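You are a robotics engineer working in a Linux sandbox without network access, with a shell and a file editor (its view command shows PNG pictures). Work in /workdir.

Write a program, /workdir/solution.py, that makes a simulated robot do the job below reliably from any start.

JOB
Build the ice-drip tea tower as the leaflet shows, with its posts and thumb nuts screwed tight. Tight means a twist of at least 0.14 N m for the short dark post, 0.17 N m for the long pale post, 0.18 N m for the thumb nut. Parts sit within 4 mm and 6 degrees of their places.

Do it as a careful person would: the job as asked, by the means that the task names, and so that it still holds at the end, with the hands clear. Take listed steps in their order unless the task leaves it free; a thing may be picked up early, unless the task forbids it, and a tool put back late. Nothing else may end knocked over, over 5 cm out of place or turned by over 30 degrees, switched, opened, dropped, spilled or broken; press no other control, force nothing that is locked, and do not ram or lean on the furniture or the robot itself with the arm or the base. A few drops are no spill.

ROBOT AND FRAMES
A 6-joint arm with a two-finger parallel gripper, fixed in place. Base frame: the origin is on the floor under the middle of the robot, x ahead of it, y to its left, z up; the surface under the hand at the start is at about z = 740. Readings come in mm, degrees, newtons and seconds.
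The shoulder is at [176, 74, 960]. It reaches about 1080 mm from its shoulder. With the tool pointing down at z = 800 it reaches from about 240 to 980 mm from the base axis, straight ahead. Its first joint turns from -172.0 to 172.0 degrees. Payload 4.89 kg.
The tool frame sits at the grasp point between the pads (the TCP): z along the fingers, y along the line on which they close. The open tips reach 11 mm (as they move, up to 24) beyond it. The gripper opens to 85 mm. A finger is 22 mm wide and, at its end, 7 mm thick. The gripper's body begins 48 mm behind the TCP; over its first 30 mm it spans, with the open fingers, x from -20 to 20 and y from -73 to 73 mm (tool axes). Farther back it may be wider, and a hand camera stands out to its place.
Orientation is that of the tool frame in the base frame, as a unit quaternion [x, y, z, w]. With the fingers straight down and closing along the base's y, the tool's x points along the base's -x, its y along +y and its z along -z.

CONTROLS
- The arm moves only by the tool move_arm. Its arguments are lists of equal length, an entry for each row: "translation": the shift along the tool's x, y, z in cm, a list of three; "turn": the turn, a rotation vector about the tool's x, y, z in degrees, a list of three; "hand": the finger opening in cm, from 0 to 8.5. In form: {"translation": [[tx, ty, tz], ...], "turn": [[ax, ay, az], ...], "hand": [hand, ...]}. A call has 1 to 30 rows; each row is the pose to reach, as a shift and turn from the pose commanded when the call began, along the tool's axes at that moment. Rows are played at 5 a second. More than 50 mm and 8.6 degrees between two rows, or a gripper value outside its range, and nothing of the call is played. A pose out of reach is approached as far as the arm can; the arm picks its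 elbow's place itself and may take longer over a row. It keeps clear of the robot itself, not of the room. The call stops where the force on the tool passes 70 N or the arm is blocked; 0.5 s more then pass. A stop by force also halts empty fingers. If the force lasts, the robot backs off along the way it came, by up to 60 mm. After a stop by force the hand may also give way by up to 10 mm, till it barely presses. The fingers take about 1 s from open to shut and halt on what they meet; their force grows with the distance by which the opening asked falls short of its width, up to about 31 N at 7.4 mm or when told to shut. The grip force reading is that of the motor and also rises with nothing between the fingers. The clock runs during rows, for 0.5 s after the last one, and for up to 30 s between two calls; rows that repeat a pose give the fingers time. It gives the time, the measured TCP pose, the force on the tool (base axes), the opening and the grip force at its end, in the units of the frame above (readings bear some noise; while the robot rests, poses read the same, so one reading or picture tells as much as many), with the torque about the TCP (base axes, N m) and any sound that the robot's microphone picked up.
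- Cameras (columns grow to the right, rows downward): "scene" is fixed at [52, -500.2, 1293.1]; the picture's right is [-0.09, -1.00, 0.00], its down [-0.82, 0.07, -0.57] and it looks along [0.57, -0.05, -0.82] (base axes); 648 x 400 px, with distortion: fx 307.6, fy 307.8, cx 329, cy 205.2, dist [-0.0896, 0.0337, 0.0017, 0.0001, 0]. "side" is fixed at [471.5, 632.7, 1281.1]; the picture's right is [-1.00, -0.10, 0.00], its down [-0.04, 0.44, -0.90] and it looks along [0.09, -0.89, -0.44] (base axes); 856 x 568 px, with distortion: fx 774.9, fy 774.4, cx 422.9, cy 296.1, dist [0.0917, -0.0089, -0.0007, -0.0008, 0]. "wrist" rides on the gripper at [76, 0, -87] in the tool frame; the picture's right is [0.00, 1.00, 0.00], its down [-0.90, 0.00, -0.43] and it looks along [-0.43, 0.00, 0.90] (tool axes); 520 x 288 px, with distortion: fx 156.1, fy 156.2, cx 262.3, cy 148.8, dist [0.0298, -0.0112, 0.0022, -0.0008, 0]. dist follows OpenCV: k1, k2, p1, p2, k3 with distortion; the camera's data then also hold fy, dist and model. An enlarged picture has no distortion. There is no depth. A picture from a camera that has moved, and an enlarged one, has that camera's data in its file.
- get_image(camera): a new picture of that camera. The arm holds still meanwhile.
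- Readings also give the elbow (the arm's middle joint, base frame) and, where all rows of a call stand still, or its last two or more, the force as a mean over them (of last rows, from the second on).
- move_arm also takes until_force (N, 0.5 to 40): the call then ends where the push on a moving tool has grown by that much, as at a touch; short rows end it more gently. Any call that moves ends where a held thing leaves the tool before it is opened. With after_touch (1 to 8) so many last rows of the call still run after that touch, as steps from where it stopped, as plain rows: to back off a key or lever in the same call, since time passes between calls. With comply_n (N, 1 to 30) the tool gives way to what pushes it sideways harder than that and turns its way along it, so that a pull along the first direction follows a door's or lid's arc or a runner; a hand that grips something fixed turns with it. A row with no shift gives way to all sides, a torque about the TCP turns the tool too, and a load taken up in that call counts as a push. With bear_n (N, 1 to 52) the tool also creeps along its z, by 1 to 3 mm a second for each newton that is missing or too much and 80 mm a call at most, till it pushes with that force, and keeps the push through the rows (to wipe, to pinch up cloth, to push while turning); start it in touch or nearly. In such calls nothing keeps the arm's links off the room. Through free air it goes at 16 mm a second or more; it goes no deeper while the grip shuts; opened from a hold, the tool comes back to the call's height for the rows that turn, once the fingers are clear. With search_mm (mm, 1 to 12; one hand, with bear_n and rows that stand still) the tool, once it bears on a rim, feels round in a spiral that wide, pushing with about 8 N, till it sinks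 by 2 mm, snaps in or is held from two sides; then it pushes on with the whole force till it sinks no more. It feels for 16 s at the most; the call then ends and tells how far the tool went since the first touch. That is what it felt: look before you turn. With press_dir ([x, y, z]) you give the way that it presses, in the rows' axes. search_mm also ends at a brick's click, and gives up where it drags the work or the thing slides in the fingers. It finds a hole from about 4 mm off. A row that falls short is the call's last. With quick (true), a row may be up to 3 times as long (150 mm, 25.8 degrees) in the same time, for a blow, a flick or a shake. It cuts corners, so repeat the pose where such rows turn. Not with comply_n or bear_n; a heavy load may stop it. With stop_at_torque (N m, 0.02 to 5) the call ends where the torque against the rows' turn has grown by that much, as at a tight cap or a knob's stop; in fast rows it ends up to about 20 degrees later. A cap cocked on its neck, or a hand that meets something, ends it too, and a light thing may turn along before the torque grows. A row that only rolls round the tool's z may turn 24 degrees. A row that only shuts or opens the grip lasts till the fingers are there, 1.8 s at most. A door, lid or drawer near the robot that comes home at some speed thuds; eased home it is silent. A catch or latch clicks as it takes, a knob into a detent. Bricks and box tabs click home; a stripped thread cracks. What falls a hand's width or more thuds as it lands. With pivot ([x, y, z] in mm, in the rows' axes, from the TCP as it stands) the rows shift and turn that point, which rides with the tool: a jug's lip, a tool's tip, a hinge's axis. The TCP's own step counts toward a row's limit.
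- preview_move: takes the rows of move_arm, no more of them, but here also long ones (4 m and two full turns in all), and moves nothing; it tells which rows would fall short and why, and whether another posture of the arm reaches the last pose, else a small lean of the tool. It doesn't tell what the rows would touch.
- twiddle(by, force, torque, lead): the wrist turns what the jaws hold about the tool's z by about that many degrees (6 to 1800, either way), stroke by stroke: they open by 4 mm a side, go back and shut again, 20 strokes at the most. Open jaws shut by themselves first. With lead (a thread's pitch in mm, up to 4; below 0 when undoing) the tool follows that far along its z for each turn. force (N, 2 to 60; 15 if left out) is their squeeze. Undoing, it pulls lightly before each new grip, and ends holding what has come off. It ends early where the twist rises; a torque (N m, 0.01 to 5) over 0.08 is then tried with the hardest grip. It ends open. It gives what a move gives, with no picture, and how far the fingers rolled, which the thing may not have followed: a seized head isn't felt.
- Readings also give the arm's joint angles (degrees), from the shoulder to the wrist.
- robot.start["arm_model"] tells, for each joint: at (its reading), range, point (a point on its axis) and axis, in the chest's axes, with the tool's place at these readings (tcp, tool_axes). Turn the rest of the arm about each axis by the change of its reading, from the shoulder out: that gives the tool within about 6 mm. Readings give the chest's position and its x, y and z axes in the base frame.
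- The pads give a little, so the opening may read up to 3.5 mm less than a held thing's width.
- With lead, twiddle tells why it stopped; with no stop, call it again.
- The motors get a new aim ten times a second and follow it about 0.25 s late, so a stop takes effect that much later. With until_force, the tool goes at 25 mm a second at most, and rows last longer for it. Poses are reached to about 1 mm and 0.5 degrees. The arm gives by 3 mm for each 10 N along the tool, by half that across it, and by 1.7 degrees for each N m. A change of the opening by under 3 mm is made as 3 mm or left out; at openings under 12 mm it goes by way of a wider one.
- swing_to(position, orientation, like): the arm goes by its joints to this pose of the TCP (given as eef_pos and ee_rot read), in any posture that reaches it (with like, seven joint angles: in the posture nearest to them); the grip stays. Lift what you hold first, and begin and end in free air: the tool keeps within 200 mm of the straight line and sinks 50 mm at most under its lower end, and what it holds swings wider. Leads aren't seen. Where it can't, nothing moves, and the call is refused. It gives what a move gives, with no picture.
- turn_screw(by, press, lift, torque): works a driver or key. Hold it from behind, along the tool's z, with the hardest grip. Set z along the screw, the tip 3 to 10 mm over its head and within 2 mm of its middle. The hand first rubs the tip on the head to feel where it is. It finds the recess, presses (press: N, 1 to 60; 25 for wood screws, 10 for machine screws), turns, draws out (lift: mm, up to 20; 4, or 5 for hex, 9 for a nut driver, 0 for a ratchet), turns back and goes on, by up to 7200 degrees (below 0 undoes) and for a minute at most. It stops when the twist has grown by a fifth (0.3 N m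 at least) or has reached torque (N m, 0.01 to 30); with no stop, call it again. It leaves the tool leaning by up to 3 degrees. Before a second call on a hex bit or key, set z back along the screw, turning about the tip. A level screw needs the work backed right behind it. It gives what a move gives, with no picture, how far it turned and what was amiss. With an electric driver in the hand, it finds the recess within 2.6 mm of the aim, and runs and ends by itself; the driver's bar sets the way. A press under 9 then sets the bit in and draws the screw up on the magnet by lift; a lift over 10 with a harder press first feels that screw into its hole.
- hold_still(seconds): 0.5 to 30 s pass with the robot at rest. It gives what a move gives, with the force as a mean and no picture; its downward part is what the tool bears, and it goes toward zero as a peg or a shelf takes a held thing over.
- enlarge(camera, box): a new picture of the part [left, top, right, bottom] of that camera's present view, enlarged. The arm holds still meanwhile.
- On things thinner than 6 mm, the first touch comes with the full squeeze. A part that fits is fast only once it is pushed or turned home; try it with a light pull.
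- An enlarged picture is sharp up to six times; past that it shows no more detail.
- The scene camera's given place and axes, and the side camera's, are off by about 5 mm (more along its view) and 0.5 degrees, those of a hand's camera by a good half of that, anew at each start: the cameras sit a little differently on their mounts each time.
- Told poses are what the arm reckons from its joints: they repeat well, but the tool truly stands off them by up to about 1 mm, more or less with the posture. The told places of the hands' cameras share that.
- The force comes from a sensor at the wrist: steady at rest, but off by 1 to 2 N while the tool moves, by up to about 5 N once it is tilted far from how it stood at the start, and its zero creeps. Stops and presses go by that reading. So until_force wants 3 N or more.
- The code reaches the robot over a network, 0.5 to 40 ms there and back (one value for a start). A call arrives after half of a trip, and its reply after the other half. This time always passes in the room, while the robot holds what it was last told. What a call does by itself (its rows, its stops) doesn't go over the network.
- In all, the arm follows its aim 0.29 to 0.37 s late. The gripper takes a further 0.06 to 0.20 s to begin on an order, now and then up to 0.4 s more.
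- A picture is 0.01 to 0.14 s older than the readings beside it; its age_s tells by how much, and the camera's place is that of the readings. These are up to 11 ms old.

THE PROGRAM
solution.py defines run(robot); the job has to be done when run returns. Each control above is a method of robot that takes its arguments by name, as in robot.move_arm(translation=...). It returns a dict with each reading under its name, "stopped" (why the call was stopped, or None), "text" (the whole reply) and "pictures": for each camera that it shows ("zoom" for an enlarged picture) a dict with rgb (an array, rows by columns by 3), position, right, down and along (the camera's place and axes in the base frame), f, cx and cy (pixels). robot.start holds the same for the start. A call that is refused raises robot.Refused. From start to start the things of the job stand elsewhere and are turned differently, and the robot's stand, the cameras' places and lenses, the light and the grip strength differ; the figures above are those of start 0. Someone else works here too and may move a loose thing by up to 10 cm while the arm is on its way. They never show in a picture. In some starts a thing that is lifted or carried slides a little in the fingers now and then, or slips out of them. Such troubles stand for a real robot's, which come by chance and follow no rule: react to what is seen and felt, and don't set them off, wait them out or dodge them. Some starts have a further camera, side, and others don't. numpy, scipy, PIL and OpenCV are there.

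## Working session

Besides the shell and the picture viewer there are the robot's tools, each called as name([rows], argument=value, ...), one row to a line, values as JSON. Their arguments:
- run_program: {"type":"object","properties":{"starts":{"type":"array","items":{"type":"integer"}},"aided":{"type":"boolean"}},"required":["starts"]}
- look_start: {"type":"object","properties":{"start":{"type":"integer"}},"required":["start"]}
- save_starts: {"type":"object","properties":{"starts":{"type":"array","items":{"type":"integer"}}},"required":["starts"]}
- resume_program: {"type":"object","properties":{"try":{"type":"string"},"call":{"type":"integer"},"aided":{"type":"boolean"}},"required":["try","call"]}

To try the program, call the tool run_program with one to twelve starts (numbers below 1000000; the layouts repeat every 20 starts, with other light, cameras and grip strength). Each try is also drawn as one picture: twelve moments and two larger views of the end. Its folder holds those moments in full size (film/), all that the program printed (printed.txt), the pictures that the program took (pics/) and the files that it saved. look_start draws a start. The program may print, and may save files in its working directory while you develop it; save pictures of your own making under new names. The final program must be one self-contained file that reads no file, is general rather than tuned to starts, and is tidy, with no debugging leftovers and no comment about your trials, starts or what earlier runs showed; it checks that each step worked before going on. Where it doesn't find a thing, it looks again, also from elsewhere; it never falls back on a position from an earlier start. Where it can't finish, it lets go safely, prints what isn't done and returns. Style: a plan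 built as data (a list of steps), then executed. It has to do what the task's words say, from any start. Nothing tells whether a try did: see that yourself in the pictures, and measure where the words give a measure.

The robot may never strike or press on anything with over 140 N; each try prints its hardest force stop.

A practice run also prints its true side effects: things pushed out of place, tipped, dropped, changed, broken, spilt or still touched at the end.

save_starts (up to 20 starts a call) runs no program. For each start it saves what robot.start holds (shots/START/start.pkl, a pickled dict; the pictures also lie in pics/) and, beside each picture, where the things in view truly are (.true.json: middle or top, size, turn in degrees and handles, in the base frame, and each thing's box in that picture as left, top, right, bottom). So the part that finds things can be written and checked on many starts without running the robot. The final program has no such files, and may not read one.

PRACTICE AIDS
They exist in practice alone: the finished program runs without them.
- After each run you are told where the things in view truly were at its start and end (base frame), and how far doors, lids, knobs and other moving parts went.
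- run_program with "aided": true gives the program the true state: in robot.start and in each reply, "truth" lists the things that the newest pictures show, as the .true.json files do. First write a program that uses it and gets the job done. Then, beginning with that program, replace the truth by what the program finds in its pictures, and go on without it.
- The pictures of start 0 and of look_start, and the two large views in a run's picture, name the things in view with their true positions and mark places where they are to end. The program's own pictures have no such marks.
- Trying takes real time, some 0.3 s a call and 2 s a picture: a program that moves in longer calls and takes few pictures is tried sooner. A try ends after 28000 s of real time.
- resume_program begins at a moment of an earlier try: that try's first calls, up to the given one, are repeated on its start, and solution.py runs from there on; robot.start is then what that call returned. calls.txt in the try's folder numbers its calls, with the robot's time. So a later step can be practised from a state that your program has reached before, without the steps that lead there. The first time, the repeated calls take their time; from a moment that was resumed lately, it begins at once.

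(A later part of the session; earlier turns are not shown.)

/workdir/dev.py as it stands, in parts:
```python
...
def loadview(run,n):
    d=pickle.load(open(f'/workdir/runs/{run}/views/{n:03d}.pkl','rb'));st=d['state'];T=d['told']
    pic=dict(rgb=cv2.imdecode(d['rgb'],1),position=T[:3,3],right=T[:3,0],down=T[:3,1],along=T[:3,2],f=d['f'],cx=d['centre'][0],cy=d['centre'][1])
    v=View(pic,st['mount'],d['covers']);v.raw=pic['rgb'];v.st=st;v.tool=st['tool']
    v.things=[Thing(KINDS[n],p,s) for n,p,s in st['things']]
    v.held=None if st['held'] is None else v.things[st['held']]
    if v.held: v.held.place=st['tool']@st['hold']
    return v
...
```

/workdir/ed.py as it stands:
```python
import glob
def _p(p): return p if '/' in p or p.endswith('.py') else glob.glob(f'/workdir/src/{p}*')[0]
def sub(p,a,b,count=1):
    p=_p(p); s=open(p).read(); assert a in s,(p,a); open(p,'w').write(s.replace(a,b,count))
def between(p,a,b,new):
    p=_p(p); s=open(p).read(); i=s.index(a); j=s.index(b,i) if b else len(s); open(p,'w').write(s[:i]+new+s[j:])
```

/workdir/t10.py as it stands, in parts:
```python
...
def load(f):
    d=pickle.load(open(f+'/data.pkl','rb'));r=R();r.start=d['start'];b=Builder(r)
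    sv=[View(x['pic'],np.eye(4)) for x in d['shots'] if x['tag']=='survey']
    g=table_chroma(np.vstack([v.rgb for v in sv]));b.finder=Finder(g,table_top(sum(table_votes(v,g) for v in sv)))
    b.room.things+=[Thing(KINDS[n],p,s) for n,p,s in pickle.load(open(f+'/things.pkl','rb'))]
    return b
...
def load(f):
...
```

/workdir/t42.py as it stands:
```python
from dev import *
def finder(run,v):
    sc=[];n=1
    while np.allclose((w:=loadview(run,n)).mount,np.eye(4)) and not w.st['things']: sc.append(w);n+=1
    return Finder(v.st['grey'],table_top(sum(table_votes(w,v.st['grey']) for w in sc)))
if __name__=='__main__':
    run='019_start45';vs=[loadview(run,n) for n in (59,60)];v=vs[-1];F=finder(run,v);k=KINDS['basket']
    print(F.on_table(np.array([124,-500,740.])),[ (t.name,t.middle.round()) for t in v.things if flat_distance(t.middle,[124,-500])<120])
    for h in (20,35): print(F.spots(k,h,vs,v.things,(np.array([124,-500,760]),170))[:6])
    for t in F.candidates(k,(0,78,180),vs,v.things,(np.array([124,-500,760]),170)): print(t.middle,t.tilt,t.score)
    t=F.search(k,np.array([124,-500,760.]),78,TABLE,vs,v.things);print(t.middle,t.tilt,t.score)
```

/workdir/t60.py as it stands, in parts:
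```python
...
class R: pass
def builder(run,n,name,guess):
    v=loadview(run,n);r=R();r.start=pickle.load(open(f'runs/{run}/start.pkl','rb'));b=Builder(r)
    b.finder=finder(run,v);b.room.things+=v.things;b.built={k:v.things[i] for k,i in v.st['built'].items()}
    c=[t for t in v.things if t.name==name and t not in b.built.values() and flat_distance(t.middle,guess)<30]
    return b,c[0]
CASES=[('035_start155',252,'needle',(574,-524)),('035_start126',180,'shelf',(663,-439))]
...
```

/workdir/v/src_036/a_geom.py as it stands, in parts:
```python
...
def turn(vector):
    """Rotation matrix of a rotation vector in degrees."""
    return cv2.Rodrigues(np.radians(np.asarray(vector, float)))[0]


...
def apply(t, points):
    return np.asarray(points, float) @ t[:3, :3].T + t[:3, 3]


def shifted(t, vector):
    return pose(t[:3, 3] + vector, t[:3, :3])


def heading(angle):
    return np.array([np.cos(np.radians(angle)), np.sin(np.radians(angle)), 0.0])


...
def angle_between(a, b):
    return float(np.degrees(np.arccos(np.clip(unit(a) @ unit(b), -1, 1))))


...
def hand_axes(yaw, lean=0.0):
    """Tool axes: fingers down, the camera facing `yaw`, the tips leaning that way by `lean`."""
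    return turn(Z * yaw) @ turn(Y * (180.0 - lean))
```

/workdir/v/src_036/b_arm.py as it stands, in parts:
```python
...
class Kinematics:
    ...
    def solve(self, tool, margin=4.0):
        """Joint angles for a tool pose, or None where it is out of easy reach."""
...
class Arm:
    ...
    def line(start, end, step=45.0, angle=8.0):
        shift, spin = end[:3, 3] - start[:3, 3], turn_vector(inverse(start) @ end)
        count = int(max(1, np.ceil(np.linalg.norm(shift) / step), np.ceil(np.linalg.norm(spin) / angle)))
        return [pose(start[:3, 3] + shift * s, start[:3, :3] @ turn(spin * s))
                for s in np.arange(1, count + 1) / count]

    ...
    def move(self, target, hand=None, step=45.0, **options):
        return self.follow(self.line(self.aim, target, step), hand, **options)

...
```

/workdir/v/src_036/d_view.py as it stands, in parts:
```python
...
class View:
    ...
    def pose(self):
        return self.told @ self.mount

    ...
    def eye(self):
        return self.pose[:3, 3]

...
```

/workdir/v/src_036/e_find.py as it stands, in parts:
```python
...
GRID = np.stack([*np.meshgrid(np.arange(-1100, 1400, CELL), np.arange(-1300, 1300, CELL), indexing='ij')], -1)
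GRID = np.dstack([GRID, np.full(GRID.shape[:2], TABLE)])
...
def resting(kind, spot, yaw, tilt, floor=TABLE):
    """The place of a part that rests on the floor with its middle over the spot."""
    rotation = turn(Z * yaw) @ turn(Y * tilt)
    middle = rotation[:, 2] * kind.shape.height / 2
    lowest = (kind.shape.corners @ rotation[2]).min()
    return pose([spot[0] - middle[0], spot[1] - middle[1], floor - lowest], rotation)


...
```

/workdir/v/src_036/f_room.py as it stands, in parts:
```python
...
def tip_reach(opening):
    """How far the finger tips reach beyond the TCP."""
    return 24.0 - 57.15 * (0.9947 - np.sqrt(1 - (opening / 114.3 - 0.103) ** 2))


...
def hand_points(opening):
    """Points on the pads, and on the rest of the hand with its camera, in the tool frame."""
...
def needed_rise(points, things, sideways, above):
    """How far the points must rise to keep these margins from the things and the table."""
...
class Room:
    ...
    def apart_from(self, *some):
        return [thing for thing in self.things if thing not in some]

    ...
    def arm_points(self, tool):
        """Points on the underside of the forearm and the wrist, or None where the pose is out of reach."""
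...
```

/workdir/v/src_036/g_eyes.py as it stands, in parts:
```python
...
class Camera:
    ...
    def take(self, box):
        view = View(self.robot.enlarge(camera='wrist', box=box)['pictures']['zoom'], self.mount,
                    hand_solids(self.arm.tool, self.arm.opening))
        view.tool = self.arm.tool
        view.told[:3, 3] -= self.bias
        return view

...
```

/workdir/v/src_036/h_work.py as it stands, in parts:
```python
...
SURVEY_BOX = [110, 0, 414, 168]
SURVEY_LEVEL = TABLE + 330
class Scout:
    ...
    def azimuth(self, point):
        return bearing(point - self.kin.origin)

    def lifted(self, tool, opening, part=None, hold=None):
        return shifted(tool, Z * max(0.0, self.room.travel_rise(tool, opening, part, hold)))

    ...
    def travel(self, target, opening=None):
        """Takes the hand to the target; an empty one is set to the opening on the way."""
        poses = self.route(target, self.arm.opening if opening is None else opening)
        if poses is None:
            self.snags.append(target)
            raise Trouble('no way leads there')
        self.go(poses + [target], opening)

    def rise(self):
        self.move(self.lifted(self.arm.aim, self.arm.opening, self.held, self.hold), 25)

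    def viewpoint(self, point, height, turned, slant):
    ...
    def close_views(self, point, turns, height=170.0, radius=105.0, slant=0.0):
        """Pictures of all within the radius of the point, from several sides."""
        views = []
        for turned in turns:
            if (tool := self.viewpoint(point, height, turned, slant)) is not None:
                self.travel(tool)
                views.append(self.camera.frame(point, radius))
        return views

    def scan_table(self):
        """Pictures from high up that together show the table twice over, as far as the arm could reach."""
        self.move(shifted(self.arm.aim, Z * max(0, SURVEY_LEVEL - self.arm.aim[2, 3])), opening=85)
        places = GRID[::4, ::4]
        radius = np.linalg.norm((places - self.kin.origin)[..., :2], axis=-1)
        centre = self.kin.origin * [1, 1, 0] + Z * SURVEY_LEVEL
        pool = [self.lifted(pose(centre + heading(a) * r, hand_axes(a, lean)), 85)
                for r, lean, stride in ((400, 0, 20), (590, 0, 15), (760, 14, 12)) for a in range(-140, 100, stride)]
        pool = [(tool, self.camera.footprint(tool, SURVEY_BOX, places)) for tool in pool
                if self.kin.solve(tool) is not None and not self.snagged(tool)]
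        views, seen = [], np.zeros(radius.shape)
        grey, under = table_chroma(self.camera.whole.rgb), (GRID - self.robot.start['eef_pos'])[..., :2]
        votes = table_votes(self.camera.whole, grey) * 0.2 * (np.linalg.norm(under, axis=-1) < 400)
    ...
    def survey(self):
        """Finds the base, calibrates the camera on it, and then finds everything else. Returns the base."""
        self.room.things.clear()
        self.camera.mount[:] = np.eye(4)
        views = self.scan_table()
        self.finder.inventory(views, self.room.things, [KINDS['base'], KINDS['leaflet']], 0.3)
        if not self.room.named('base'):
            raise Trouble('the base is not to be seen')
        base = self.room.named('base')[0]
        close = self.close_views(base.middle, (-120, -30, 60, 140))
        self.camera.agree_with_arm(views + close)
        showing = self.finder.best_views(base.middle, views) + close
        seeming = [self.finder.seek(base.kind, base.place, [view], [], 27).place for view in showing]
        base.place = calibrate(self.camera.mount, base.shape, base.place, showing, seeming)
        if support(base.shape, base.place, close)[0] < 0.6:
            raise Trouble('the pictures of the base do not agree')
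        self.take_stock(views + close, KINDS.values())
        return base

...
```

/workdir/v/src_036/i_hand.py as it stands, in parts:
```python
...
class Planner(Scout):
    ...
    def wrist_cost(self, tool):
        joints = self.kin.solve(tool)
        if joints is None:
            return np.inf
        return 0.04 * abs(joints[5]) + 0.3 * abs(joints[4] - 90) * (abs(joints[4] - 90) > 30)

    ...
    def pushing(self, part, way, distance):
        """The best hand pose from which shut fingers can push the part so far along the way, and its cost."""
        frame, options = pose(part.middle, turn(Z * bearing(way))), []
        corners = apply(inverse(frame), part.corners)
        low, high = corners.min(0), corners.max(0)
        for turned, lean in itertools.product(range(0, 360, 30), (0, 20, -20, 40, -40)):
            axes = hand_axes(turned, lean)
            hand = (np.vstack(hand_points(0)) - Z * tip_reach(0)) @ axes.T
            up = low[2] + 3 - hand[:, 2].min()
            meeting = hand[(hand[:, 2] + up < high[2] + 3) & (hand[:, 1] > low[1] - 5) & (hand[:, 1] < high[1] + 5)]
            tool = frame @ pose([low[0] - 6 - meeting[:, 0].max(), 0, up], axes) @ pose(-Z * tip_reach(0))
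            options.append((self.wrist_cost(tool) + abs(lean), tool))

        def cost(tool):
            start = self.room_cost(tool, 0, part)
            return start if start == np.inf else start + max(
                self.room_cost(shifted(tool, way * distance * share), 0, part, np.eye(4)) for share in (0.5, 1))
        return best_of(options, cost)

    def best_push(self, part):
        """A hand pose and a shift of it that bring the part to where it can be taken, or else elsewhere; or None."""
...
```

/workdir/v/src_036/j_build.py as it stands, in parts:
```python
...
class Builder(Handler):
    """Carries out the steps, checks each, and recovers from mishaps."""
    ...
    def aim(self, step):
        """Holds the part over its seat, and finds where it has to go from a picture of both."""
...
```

View /workdir/v/a.png

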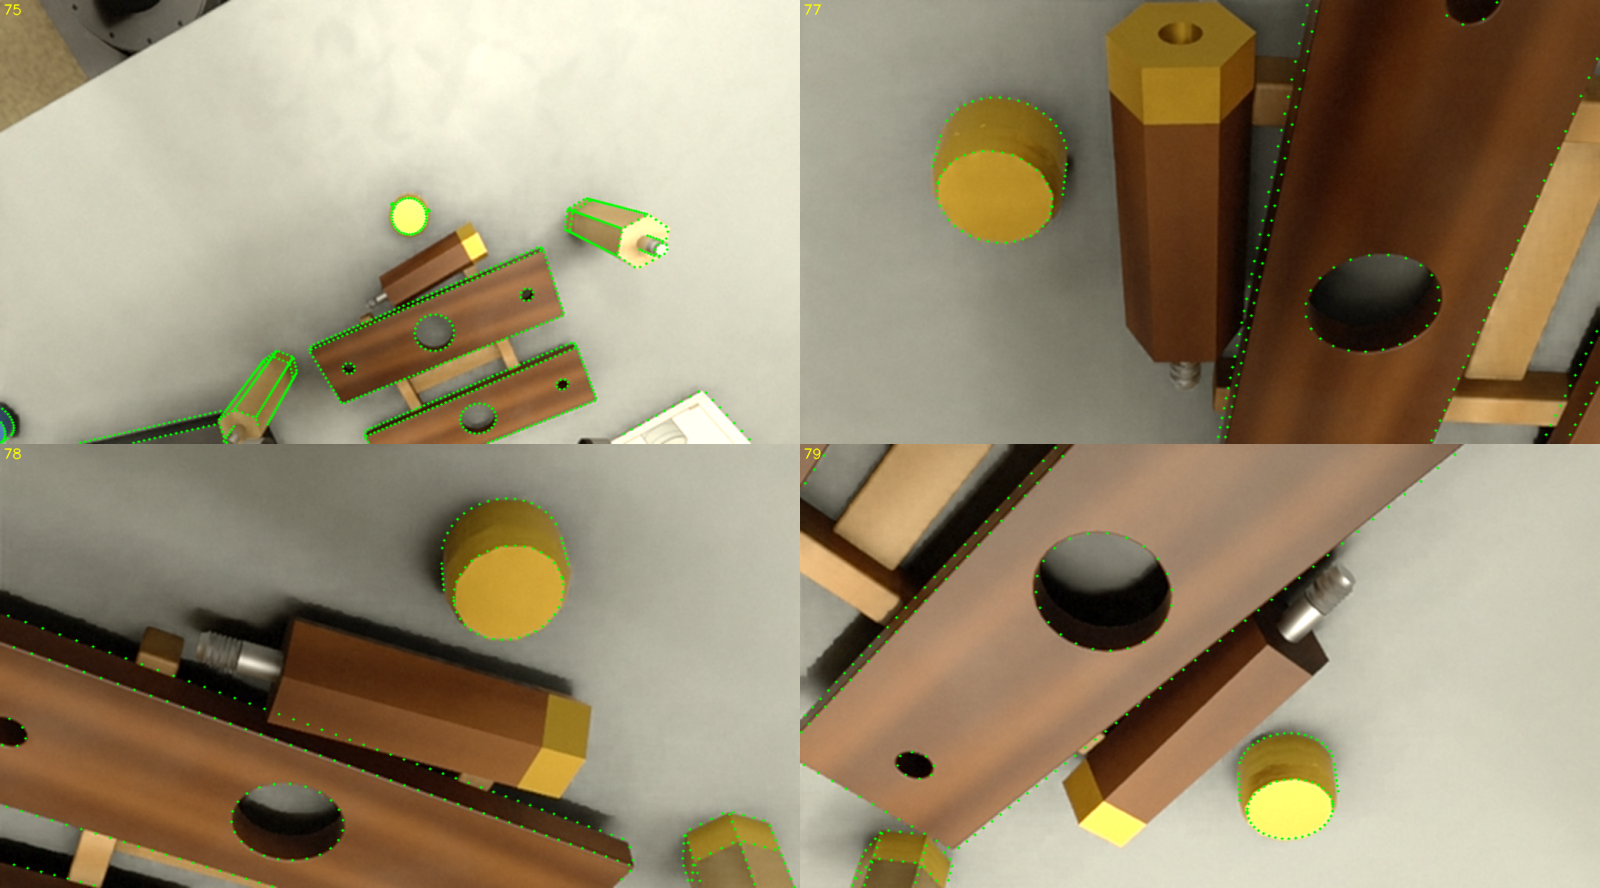

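```bash
cd /workdir; python3 - <<'EOF'
from ed import *
sub('i_hand','''        for turned, lean in itertools.product(range(0, 360, 30), (0, 20, -20, 40, -40)):
            axes = hand_axes(turned, lean)
            hand = (np.vstack(hand_points(0)) - Z * tip_reach(0)) @ axes.T
''','''        for turned, lean, aside in itertools.product(range(0, 360, 30), (0, 20, -20, 40, -40), (0, 6, -6)):
            axes = hand_axes(turned, lean)
            hand = (np.vstack(hand_points(0)) - Z * tip_reach(0)) @ axes.T + Y * aside
''')
sub('i_hand','''            tool = frame @ pose([low[0] - 6 - meeting[:, 0].max(), 0, up], axes) @ pose(-Z * tip_reach(0))
            options.append((self.wrist_cost(tool) + abs(lean), tool))
''','''            tool = frame @ pose([low[0] - 6 - meeting[:, 0].max(), aside, up], axes) @ pose(-Z * tip_reach(0))
            options.append((self.wrist_cost(tool) + abs(lean) + 10 * abs(aside), tool))
''')
sub('h_work','''    def rise(self):
        self.move(self.lifted(self.arm.aim, self.arm.opening, self.held, self.hold), 25)
''','''    def within_reach(self, tool):
        """The pose, with the wrist leaned toward the robot as far as it takes to reach it."""
        axis = heading(self.azimuth(tool[:3, 3]) - 90)
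        leaned = (pose(tool[:3, 3], turn(axis * lean) @ tool[:3, :3]) for lean in range(0, 49, 3))
        return next((other for other in leaned if self.kin.solve(other, -0.5) is not None), tool)

    def rise(self):
        """Lifts the hand clear of all things."""
        for _ in range(3):
            top = self.lifted(self.arm.aim, self.arm.opening, self.held, self.hold)
            stops = [self.arm.aim] + [self.within_reach(tool) for tool in self.arm.line(self.arm.aim, top, 25)]
            self.go([tool for a, b in zip(stops, stops[1:]) for tool in self.arm.line(a, b)])
            if np.allclose(stops[-1], top):
                return
''')
sub('h_work','''        self.move(shifted(self.arm.aim, Z * max(0, SURVEY_LEVEL - self.arm.aim[2, 3])), opening=85)
        places = GRID[::4, ::4]
''','''        places = GRID[::4, ::4]
''')
sub('h_work','''                self.travel(tool)
                views.append(self.camera.take(SURVEY_BOX))
''','''                self.travel(tool, 85)
                views.append(self.camera.take(SURVEY_BOX))
''')
sub('h_work','''        self.camera.mount[:] = np.eye(4)
        views = self.scan_table()
''','''        self.camera.mount[:] = np.eye(4)
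        self.move(shifted(self.arm.aim, Z * max(0, SURVEY_LEVEL - self.arm.aim[2, 3])), opening=85)
        views = self.scan_table()
''')
EOF
cat > t64.py <<'EOF'
from t60 import *
for run,n,name,g in [('036_start158',80,'dark post',(605,-171))]+CASES:
    for k in range(n,n+20):
        try: b,p=builder(run,k,name,g);break
        except IndexError: pass
    t0=time.time();r=b.best_push(p);print(run,'  push',r and (r[0][:3,3],r[0][:3,2],r[0][:3,1],r[1]),time.time()-t0)
# the rise that fell short
v=loadview('036_start126',173);r=R();r.start=pickle.load(open('runs/036_start126/start.pkl','rb'));b=Builder(r);b.room.things+=v.things
p=v.held;h=v.st['hold'];src=resting(p.kind,(673.3,-395.4),167,6,752)
for lean in (-24,-41):
    b.arm.aim=pose([687.7,-397.2,776.7],hand_axes(347,lean));b.arm.opening=66;p.place=src
    def go(poses,opening=None):
        for t in poses: print('   ',t[:3,3],round(angle_between(t[:3,2],-Z)),b.kin.solve(t,-1) is not None,round(needed_rise(apply(t,hand_points(66)[1]),b.room.apart_from(p),0,0)),round(needed_rise(b.room.arm_points(t),b.room.apart_from(p),0,0)) if b.room.arm_points(t) is not None else None)
        b.arm.aim=poses[-1];print('  call')
    b.go=go;print(lean);b.rise()
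print(b.kin.limits)
EOF
python3 t64.py
```

```text
036_start158   push (array([ 652.79, -126.31,  769.31]), array([ 0.27,  0.21, -0.94]), array([-0.62,  0.79,  0.  ]), array([-102.13,  -80.44,    0.  ])) 10.046783208847046
035_start155   push None 10.500871896743774
035_start126   push (array([ 545.87, -313.07,  768.45]), array([-0.43, -0.48, -0.77]), array([-0.74,  0.67,  0.  ]), array([ 29.78, -26.71,   0.  ])) 21.757556915283203
-24
    [ 687.7  -397.2   799.05] 24 True -70 -71
    [ 687.7  -397.2   821.39] 24 True -93 -78
    [ 687.7  -397.2   843.74] 24 True -115 -98
    [ 687.7  -397.2   866.08] 24 True -137 -118
    [ 687.7  -397.2   888.43] 24 True -160 -138
  call
-41
    [ 687.7  -397.2   799.04] 41 True -64 -31
    [ 687.7  -397.2   821.38] 41 True -86 None
    [ 687.7  -397.2   843.72] 38 True -109 -95
    [ 687.7  -397.2   866.06] 38 True -131 -109
    [ 687.7 -397.2  888.4] 38 True -153 -118
  call
    [ 687.7  -397.2   889.23] 38 True -154 -118
  call
[[-108.  170.]
 [ -95.  112.]
 [   2.  164.]
 [ -66.  273.]
 [-170.  170.]
 [-175.  175.]]
```

```bash
cd /workdir && ls && ls runs | tail -5 && ls inject.on 2>/dev/null; cmp solution.py v/sol_034.py && echo same; awk 'length>120{print FILENAME": "FNR}' src/[a-y]_*.py; cat build.sh
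```

```text
__pycache__
all5.sh
build.sh
dev.py
dev_extra.py
ed.py
endm.py
exp_collect.py
inject.py
lg.sh
meas.py
mont.py
pics
runs
sh.py
shots
solution.py
src
start0
t1.py
t10.py
t11.py
t12.py
t13.py
t14.py
t15.py
t16.py
t17.py
t18.py
t19.py
t2.py
t20.py
t21.py
t22.py
t23.py
t24.py
t25.py
t26.py
t27.py
t28.py
t3.py
t30.py
t31.py
t32.py
t33.py
t34.py
t35.py
t36.py
t37.py
t4.py
t40.py
t41.py
t42.py
t43.py
t44.py
t45.py
t46.py
t47.py
t48.py
t49.py
t5.py
t50.py
t51.py
t52.py
t53.py
t54.py
t55.py
t56.py
t57.py
t58.py
t6.py
t60.py
t61.py
t62.py
t63.py
t64.py
t7.py
t8.py
t9.py
tt.py
v
x1.py
x2.py
x3.py
x4.py
xb.sh
036_start154
036_start155
036_start156
036_start158
036_start159
same
#!/bin/bash
# build.sh [final] | build.sh [STOP label] [RESUME file]
cd /workdir
if [ "$1" = final ]; then cat src/[a-y]_*.py > solution.py
else (cat src/[a-y]_*.py; echo; echo "STOP = '$1'; RESUME = '$2'"; sed -e "/^exec(open('.workdir.dev_extra/{r dev_extra.py" -e 'd}' src/z_dev.py) > solution.py; fi
python3 -m py_compile solution.py && wc -l solution.py
```

```bash
cd /workdir && diff -u v/src_034 src | head -500
```

```text
diff -u v/src_034/h_work.py src/h_work.py
--- v/src_034/h_work.py	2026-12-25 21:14:52.896407160 +0000
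+++ src/h_work.py	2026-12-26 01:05:38.283008043 +0000
@@ -71,8 +71,20 @@
             raise Trouble('no way leads there')
         self.go(poses + [target], opening)
 
+    def within_reach(self, tool):
+        """The pose, with the wrist leaned toward the robot as far as it takes to reach it."""
+        axis = heading(self.azimuth(tool[:3, 3]) - 90)
+        leaned = (pose(tool[:3, 3], turn(axis * lean) @ tool[:3, :3]) for lean in range(0, 49, 3))
+        return next((other for other in leaned if self.kin.solve(other, -0.5) is not None), tool)
+
     def rise(self):
-        self.move(self.lifted(self.arm.aim, self.arm.opening, self.held, self.hold), 25)
+        """Lifts the hand clear of all things."""
+        for _ in range(3):
+            top = self.lifted(self.arm.aim, self.arm.opening, self.held, self.hold)
+            stops = [self.arm.aim] + [self.within_reach(tool) for tool in self.arm.line(self.arm.aim, top, 25)]
+            self.go([tool for a, b in zip(stops, stops[1:]) for tool in self.arm.line(a, b)])
+            if np.allclose(stops[-1], top):
+                return
 
     def viewpoint(self, point, height, turned, slant):
         """A hand pose from which the camera looks down on the point, its side turned by about this angle, or None."""
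@@ -99,7 +111,6 @@
 
     def scan_table(self):
         """Pictures from high up that together show the table twice over, as far as the arm could reach."""
-        self.move(shifted(self.arm.aim, Z * max(0, SURVEY_LEVEL - self.arm.aim[2, 3])), opening=85)
         places = GRID[::4, ::4]
         radius = np.linalg.norm((places - self.kin.origin)[..., :2], axis=-1)
         centre = self.kin.origin * [1, 1, 0] + Z * SURVEY_LEVEL
@@ -120,7 +131,7 @@
             way = np.array([flat_distance(tool[:3, 3], self.arm.aim[:3, 3]) for tool, _ in pool])
             tool, shown = pool.pop(int((gains / (way + 250) ** 2 * (gains >= 22)).argmax()))
             if self.route(tool, 85) is not None:
-                self.travel(tool)
+                self.travel(tool, 85)
                 views.append(self.camera.take(SURVEY_BOX))
                 seen += shown
                 votes += table_votes(views[-1], grey)
@@ -134,6 +145,7 @@
         """Finds the base, calibrates the camera on it, and then finds everything else. Returns the base."""
         self.room.things.clear()
         self.camera.mount[:] = np.eye(4)
+        self.move(shifted(self.arm.aim, Z * max(0, SURVEY_LEVEL - self.arm.aim[2, 3])), opening=85)
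         views = self.scan_table()
         self.finder.inventory(views, self.room.things, [KINDS['base'], KINDS['leaflet']], 0.3)
         if not self.room.named('base'):
diff -u v/src_034/i_hand.py src/i_hand.py
--- v/src_034/i_hand.py	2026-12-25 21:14:52.896455510 +0000
+++ src/i_hand.py	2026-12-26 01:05:38.281428761 +0000
@@ -34,21 +34,27 @@
 
 
 class Grasp:
-    """One way to take a part: the hand's yaw and lean, a shift along the part, and how much shallower it grips."""
+    """One way to take a part.
 
-    def __init__(self, part, yaw, lean, along=0.0, shallower=0.0):
-        self.part, self.yaw, self.lean, self.along, self.shallower = part, yaw, lean, along, shallower
+    The hand has a yaw and a lean. It may be shifted along the part, grip shallower, or be rolled about the part's axis.
+    """
+
+    def __init__(self, part, yaw, lean, along=0.0, shallower=0.0, roll=0.0):
+        self.part, self.yaw, self.lean = part, yaw, lean
+        self.variant = along, shallower, roll
         grip = GRIPS[part.name]
         self.width, point, depth = grip.width, [along, 0, grip.station], grip.depth - shallower
         if part.fallen:
             point, depth = [0, 0, grip.fallen_station + along], min(12, grip.fallen_station - 6) - shallower
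             self.width *= 1.155 if 'post' in part.name else 1
-        point, axes, tip = apply(part.place, point), hand_axes(yaw, lean), tip_reach(self.width)
+        point, tip = apply(part.place, point), tip_reach(self.width)
+        axes = turn(part.place[:3, 2] * roll) @ hand_axes(yaw, lean)
         tool = pose(point - axes @ [-5 * np.sign(lean), 0, tip - depth], axes)
         floor = (part.corners[:, 2].min() if part.fallen else TABLE) + 2.3
         if grip.on_flange and not part.fallen and abs(lean) <= grip.most_skew:
             floor = max(floor, point[2] - depth)
-        self.tool = shifted(tool, Z * max(0.0, floor - apply(tool, [[-11, 0, tip], [11, 0, tip]])[:, 2].min()))
+        tips = apply(tool, np.c_[rectangle(22, self.width + 28), np.full(4, tip)])
+        self.tool = shifted(tool, Z * max(0.0, floor - tips[:, 2].min()))
         self.hold = squared(inverse(self.tool) @ part.place, part)
         self.skew = angle_between(-axes[:, 2], part.place[:3, 2])
         self.opening = min(85.0, self.width + 20)
@@ -57,7 +63,7 @@
     def renewed(self):
         """The like grasp on the part as it is placed now."""
         yaw = min(grasp_yaws(self.part, self.yaw), key=lambda other: abs(wrap(other - self.yaw)))
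-        grasp = Grasp(self.part, yaw, self.lean, self.along, self.shallower)
+        grasp = Grasp(self.part, yaw, self.lean, *self.variant)
         grasp.opening = self.opening
         return grasp
 
@@ -118,16 +124,19 @@
 
     def grasps(self, part):
         """All ways to take the part, each with a first estimate of its cost."""
-        variants = [(0, 0)]
+        variants, rolls = [(0, 0)], [0]
         if part.name == 'shelf':
-            variants = [] if part.fallen else variants + [(20, 0), (-20, 0), (44, 4.8), (-44, 4.8)]
+            variants += [(20, 0), (-20, 0), (44, 4.8), (-44, 4.8), (70, 4.8), (-70, 4.8)]
         elif part.lying and part.shape.height > 60:
             variants += [(4, 0), (-4, 0)] if part.name == 'needle' else [(12, 0), (-12, 0), (12, 7)]
-        options = []
-        for yaw, lean, variant in itertools.product(grasp_yaws(part, self.azimuth(part.middle)), LEANS, variants):
-            grasp = Grasp(part, yaw, lean, *variant)
-            options.append((self.wrist_cost(grasp.tool) + abs(lean) + 0.6 * abs(variant[0]) + 3 * variant[1], grasp))
-        return options
+        if part.lying and not part.kind.symmetry:
+            rolls += [12, -12] if part.shape.radius < 23 else [12, -12, 24, -24]
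+        yaws, options = grasp_yaws(part, self.azimuth(part.middle)), []
+        for yaw, lean, (along, shallower), roll in itertools.product(yaws, LEANS, variants, rolls):
+            grasp = Grasp(part, yaw, lean, along, shallower, roll)
+            oddness = abs(lean) + 0.6 * abs(along) + 3 * max(0, abs(along) - 44) + 3 * shallower + 7 * abs(roll)
+            options.append((self.wrist_cost(grasp.tool) + oddness, grasp))
+        return [] if part.name == 'shelf' and part.fallen else options
 
     def grasp_cost(self, grasp):
         """What the tightness around the grasp costs. Narrows the opening where that helps."""
@@ -182,7 +191,7 @@
 
     def fallen_places(self, part):
         """Places at free spots for a fallen part. One that is upside down goes on its side, or topples on."""
-        tilts = [part.tilt] if part.lying else [76 if GRIPS[part.name].on_flange else 90, 180]
+        tilts = [part.tilt] if part.tilt < 100 else [76 if GRIPS[part.name].on_flange else 90, 180]
         for tilt, spot, turned in itertools.product(tilts, self.free_spots(part), (180, 130, 230, 90, 270, 0)):
             place = resting(part.kind, spot, self.azimuth(spot) + turned, tilt)
             if needed_rise(apply(place, part.shape.corners) + Z, self.room.apart_from(part), 15, 0) <= 0:
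@@ -222,13 +231,13 @@
         frame, options = pose(part.middle, turn(Z * bearing(way))), []
         corners = apply(inverse(frame), part.corners)
         low, high = corners.min(0), corners.max(0)
-        for turned, lean in itertools.product(range(0, 360, 30), (0, 20, -20, 40, -40)):
+        for turned, lean, aside in itertools.product(range(0, 360, 30), (0, 20, -20, 40, -40), (0, 6, -6)):
             axes = hand_axes(turned, lean)
-            hand = (np.vstack(hand_points(0)) - Z * tip_reach(0)) @ axes.T
+            hand = (np.vstack(hand_points(0)) - Z * tip_reach(0)) @ axes.T + Y * aside
             up = low[2] + 3 - hand[:, 2].min()
             meeting = hand[(hand[:, 2] + up < high[2] + 3) & (hand[:, 1] > low[1] - 5) & (hand[:, 1] < high[1] + 5)]
-            tool = frame @ pose([low[0] - 6 - meeting[:, 0].max(), 0, up], axes) @ pose(-Z * tip_reach(0))
-            options.append((self.wrist_cost(tool) + abs(lean), tool))
+            tool = frame @ pose([low[0] - 6 - meeting[:, 0].max(), aside, up], axes) @ pose(-Z * tip_reach(0))
+            options.append((self.wrist_cost(tool) + abs(lean) + 10 * abs(aside), tool))
 
         def cost(tool):
             start = self.room_cost(tool, 0, part)
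@@ -238,11 +247,11 @@
 
     def best_push(self, part):
         """A hand pose and a shift of it that bring the part to where it can be taken, or else elsewhere; or None."""
-        pushes, others = [], self.room.apart_from(part)
+        pushes, bulk = [], [solid for thing in self.room.apart_from(part) for solid in thing.solids]
         for angle, distance in itertools.product(range(0, 360, 15), (40, 80, 130)):
             way = heading(bearing(part.place[:3, 2]) + angle)
             path = np.vstack([part.corners + Z + way * far for far in range(10, distance + 11, 10)])
-            if needed_rise(path, others, 0, 0) <= 0 and self.finder.on_table(part.middle + way * (distance + 100)):
+            if clearance(path, bulk).min() > -1 and self.finder.on_table(part.middle + way * (distance + 100)):
                 tool, cost = self.pushing(part, way, distance)
                 if tool is not None:
                     taking = self.supposing(part, shifted(part.place, way * distance),
diff -u v/src_034/z_dev.py src/z_dev.py
--- v/src_034/z_dev.py	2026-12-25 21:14:52.896566900 +0000
+++ src/z_dev.py	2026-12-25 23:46:53.406086408 +0000
@@ -11,7 +11,7 @@
     return f"{T[:3,3].round(1)} r{turn_vector(T).round(1)}"
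 def brief(x):
     if isinstance(x, Thing): return f"<{x.name} {x.middle.round(1)} tilt{x.tilt:.0f} s{x.score:.2f}>"
-    if isinstance(x, Grasp): return f"<grasp {x.part.name} yaw{x.yaw:.0f} lean{x.lean} skew{x.skew:.0f} open{x.opening:.0f} along{x.along}>"
+    if isinstance(x, Grasp): return f"<grasp {x.part.name} yaw{x.yaw:.0f} lean{x.lean} skew{x.skew:.0f} open{x.opening:.0f} var{x.variant}>"
     if isinstance(x, Step): return x.label
     if isinstance(x, View): return f"view{getattr(x,'number','')}"
     if isinstance(x, np.ndarray) and x.shape == (4, 4): return f"T{x[:3,3].round(1)}"
```

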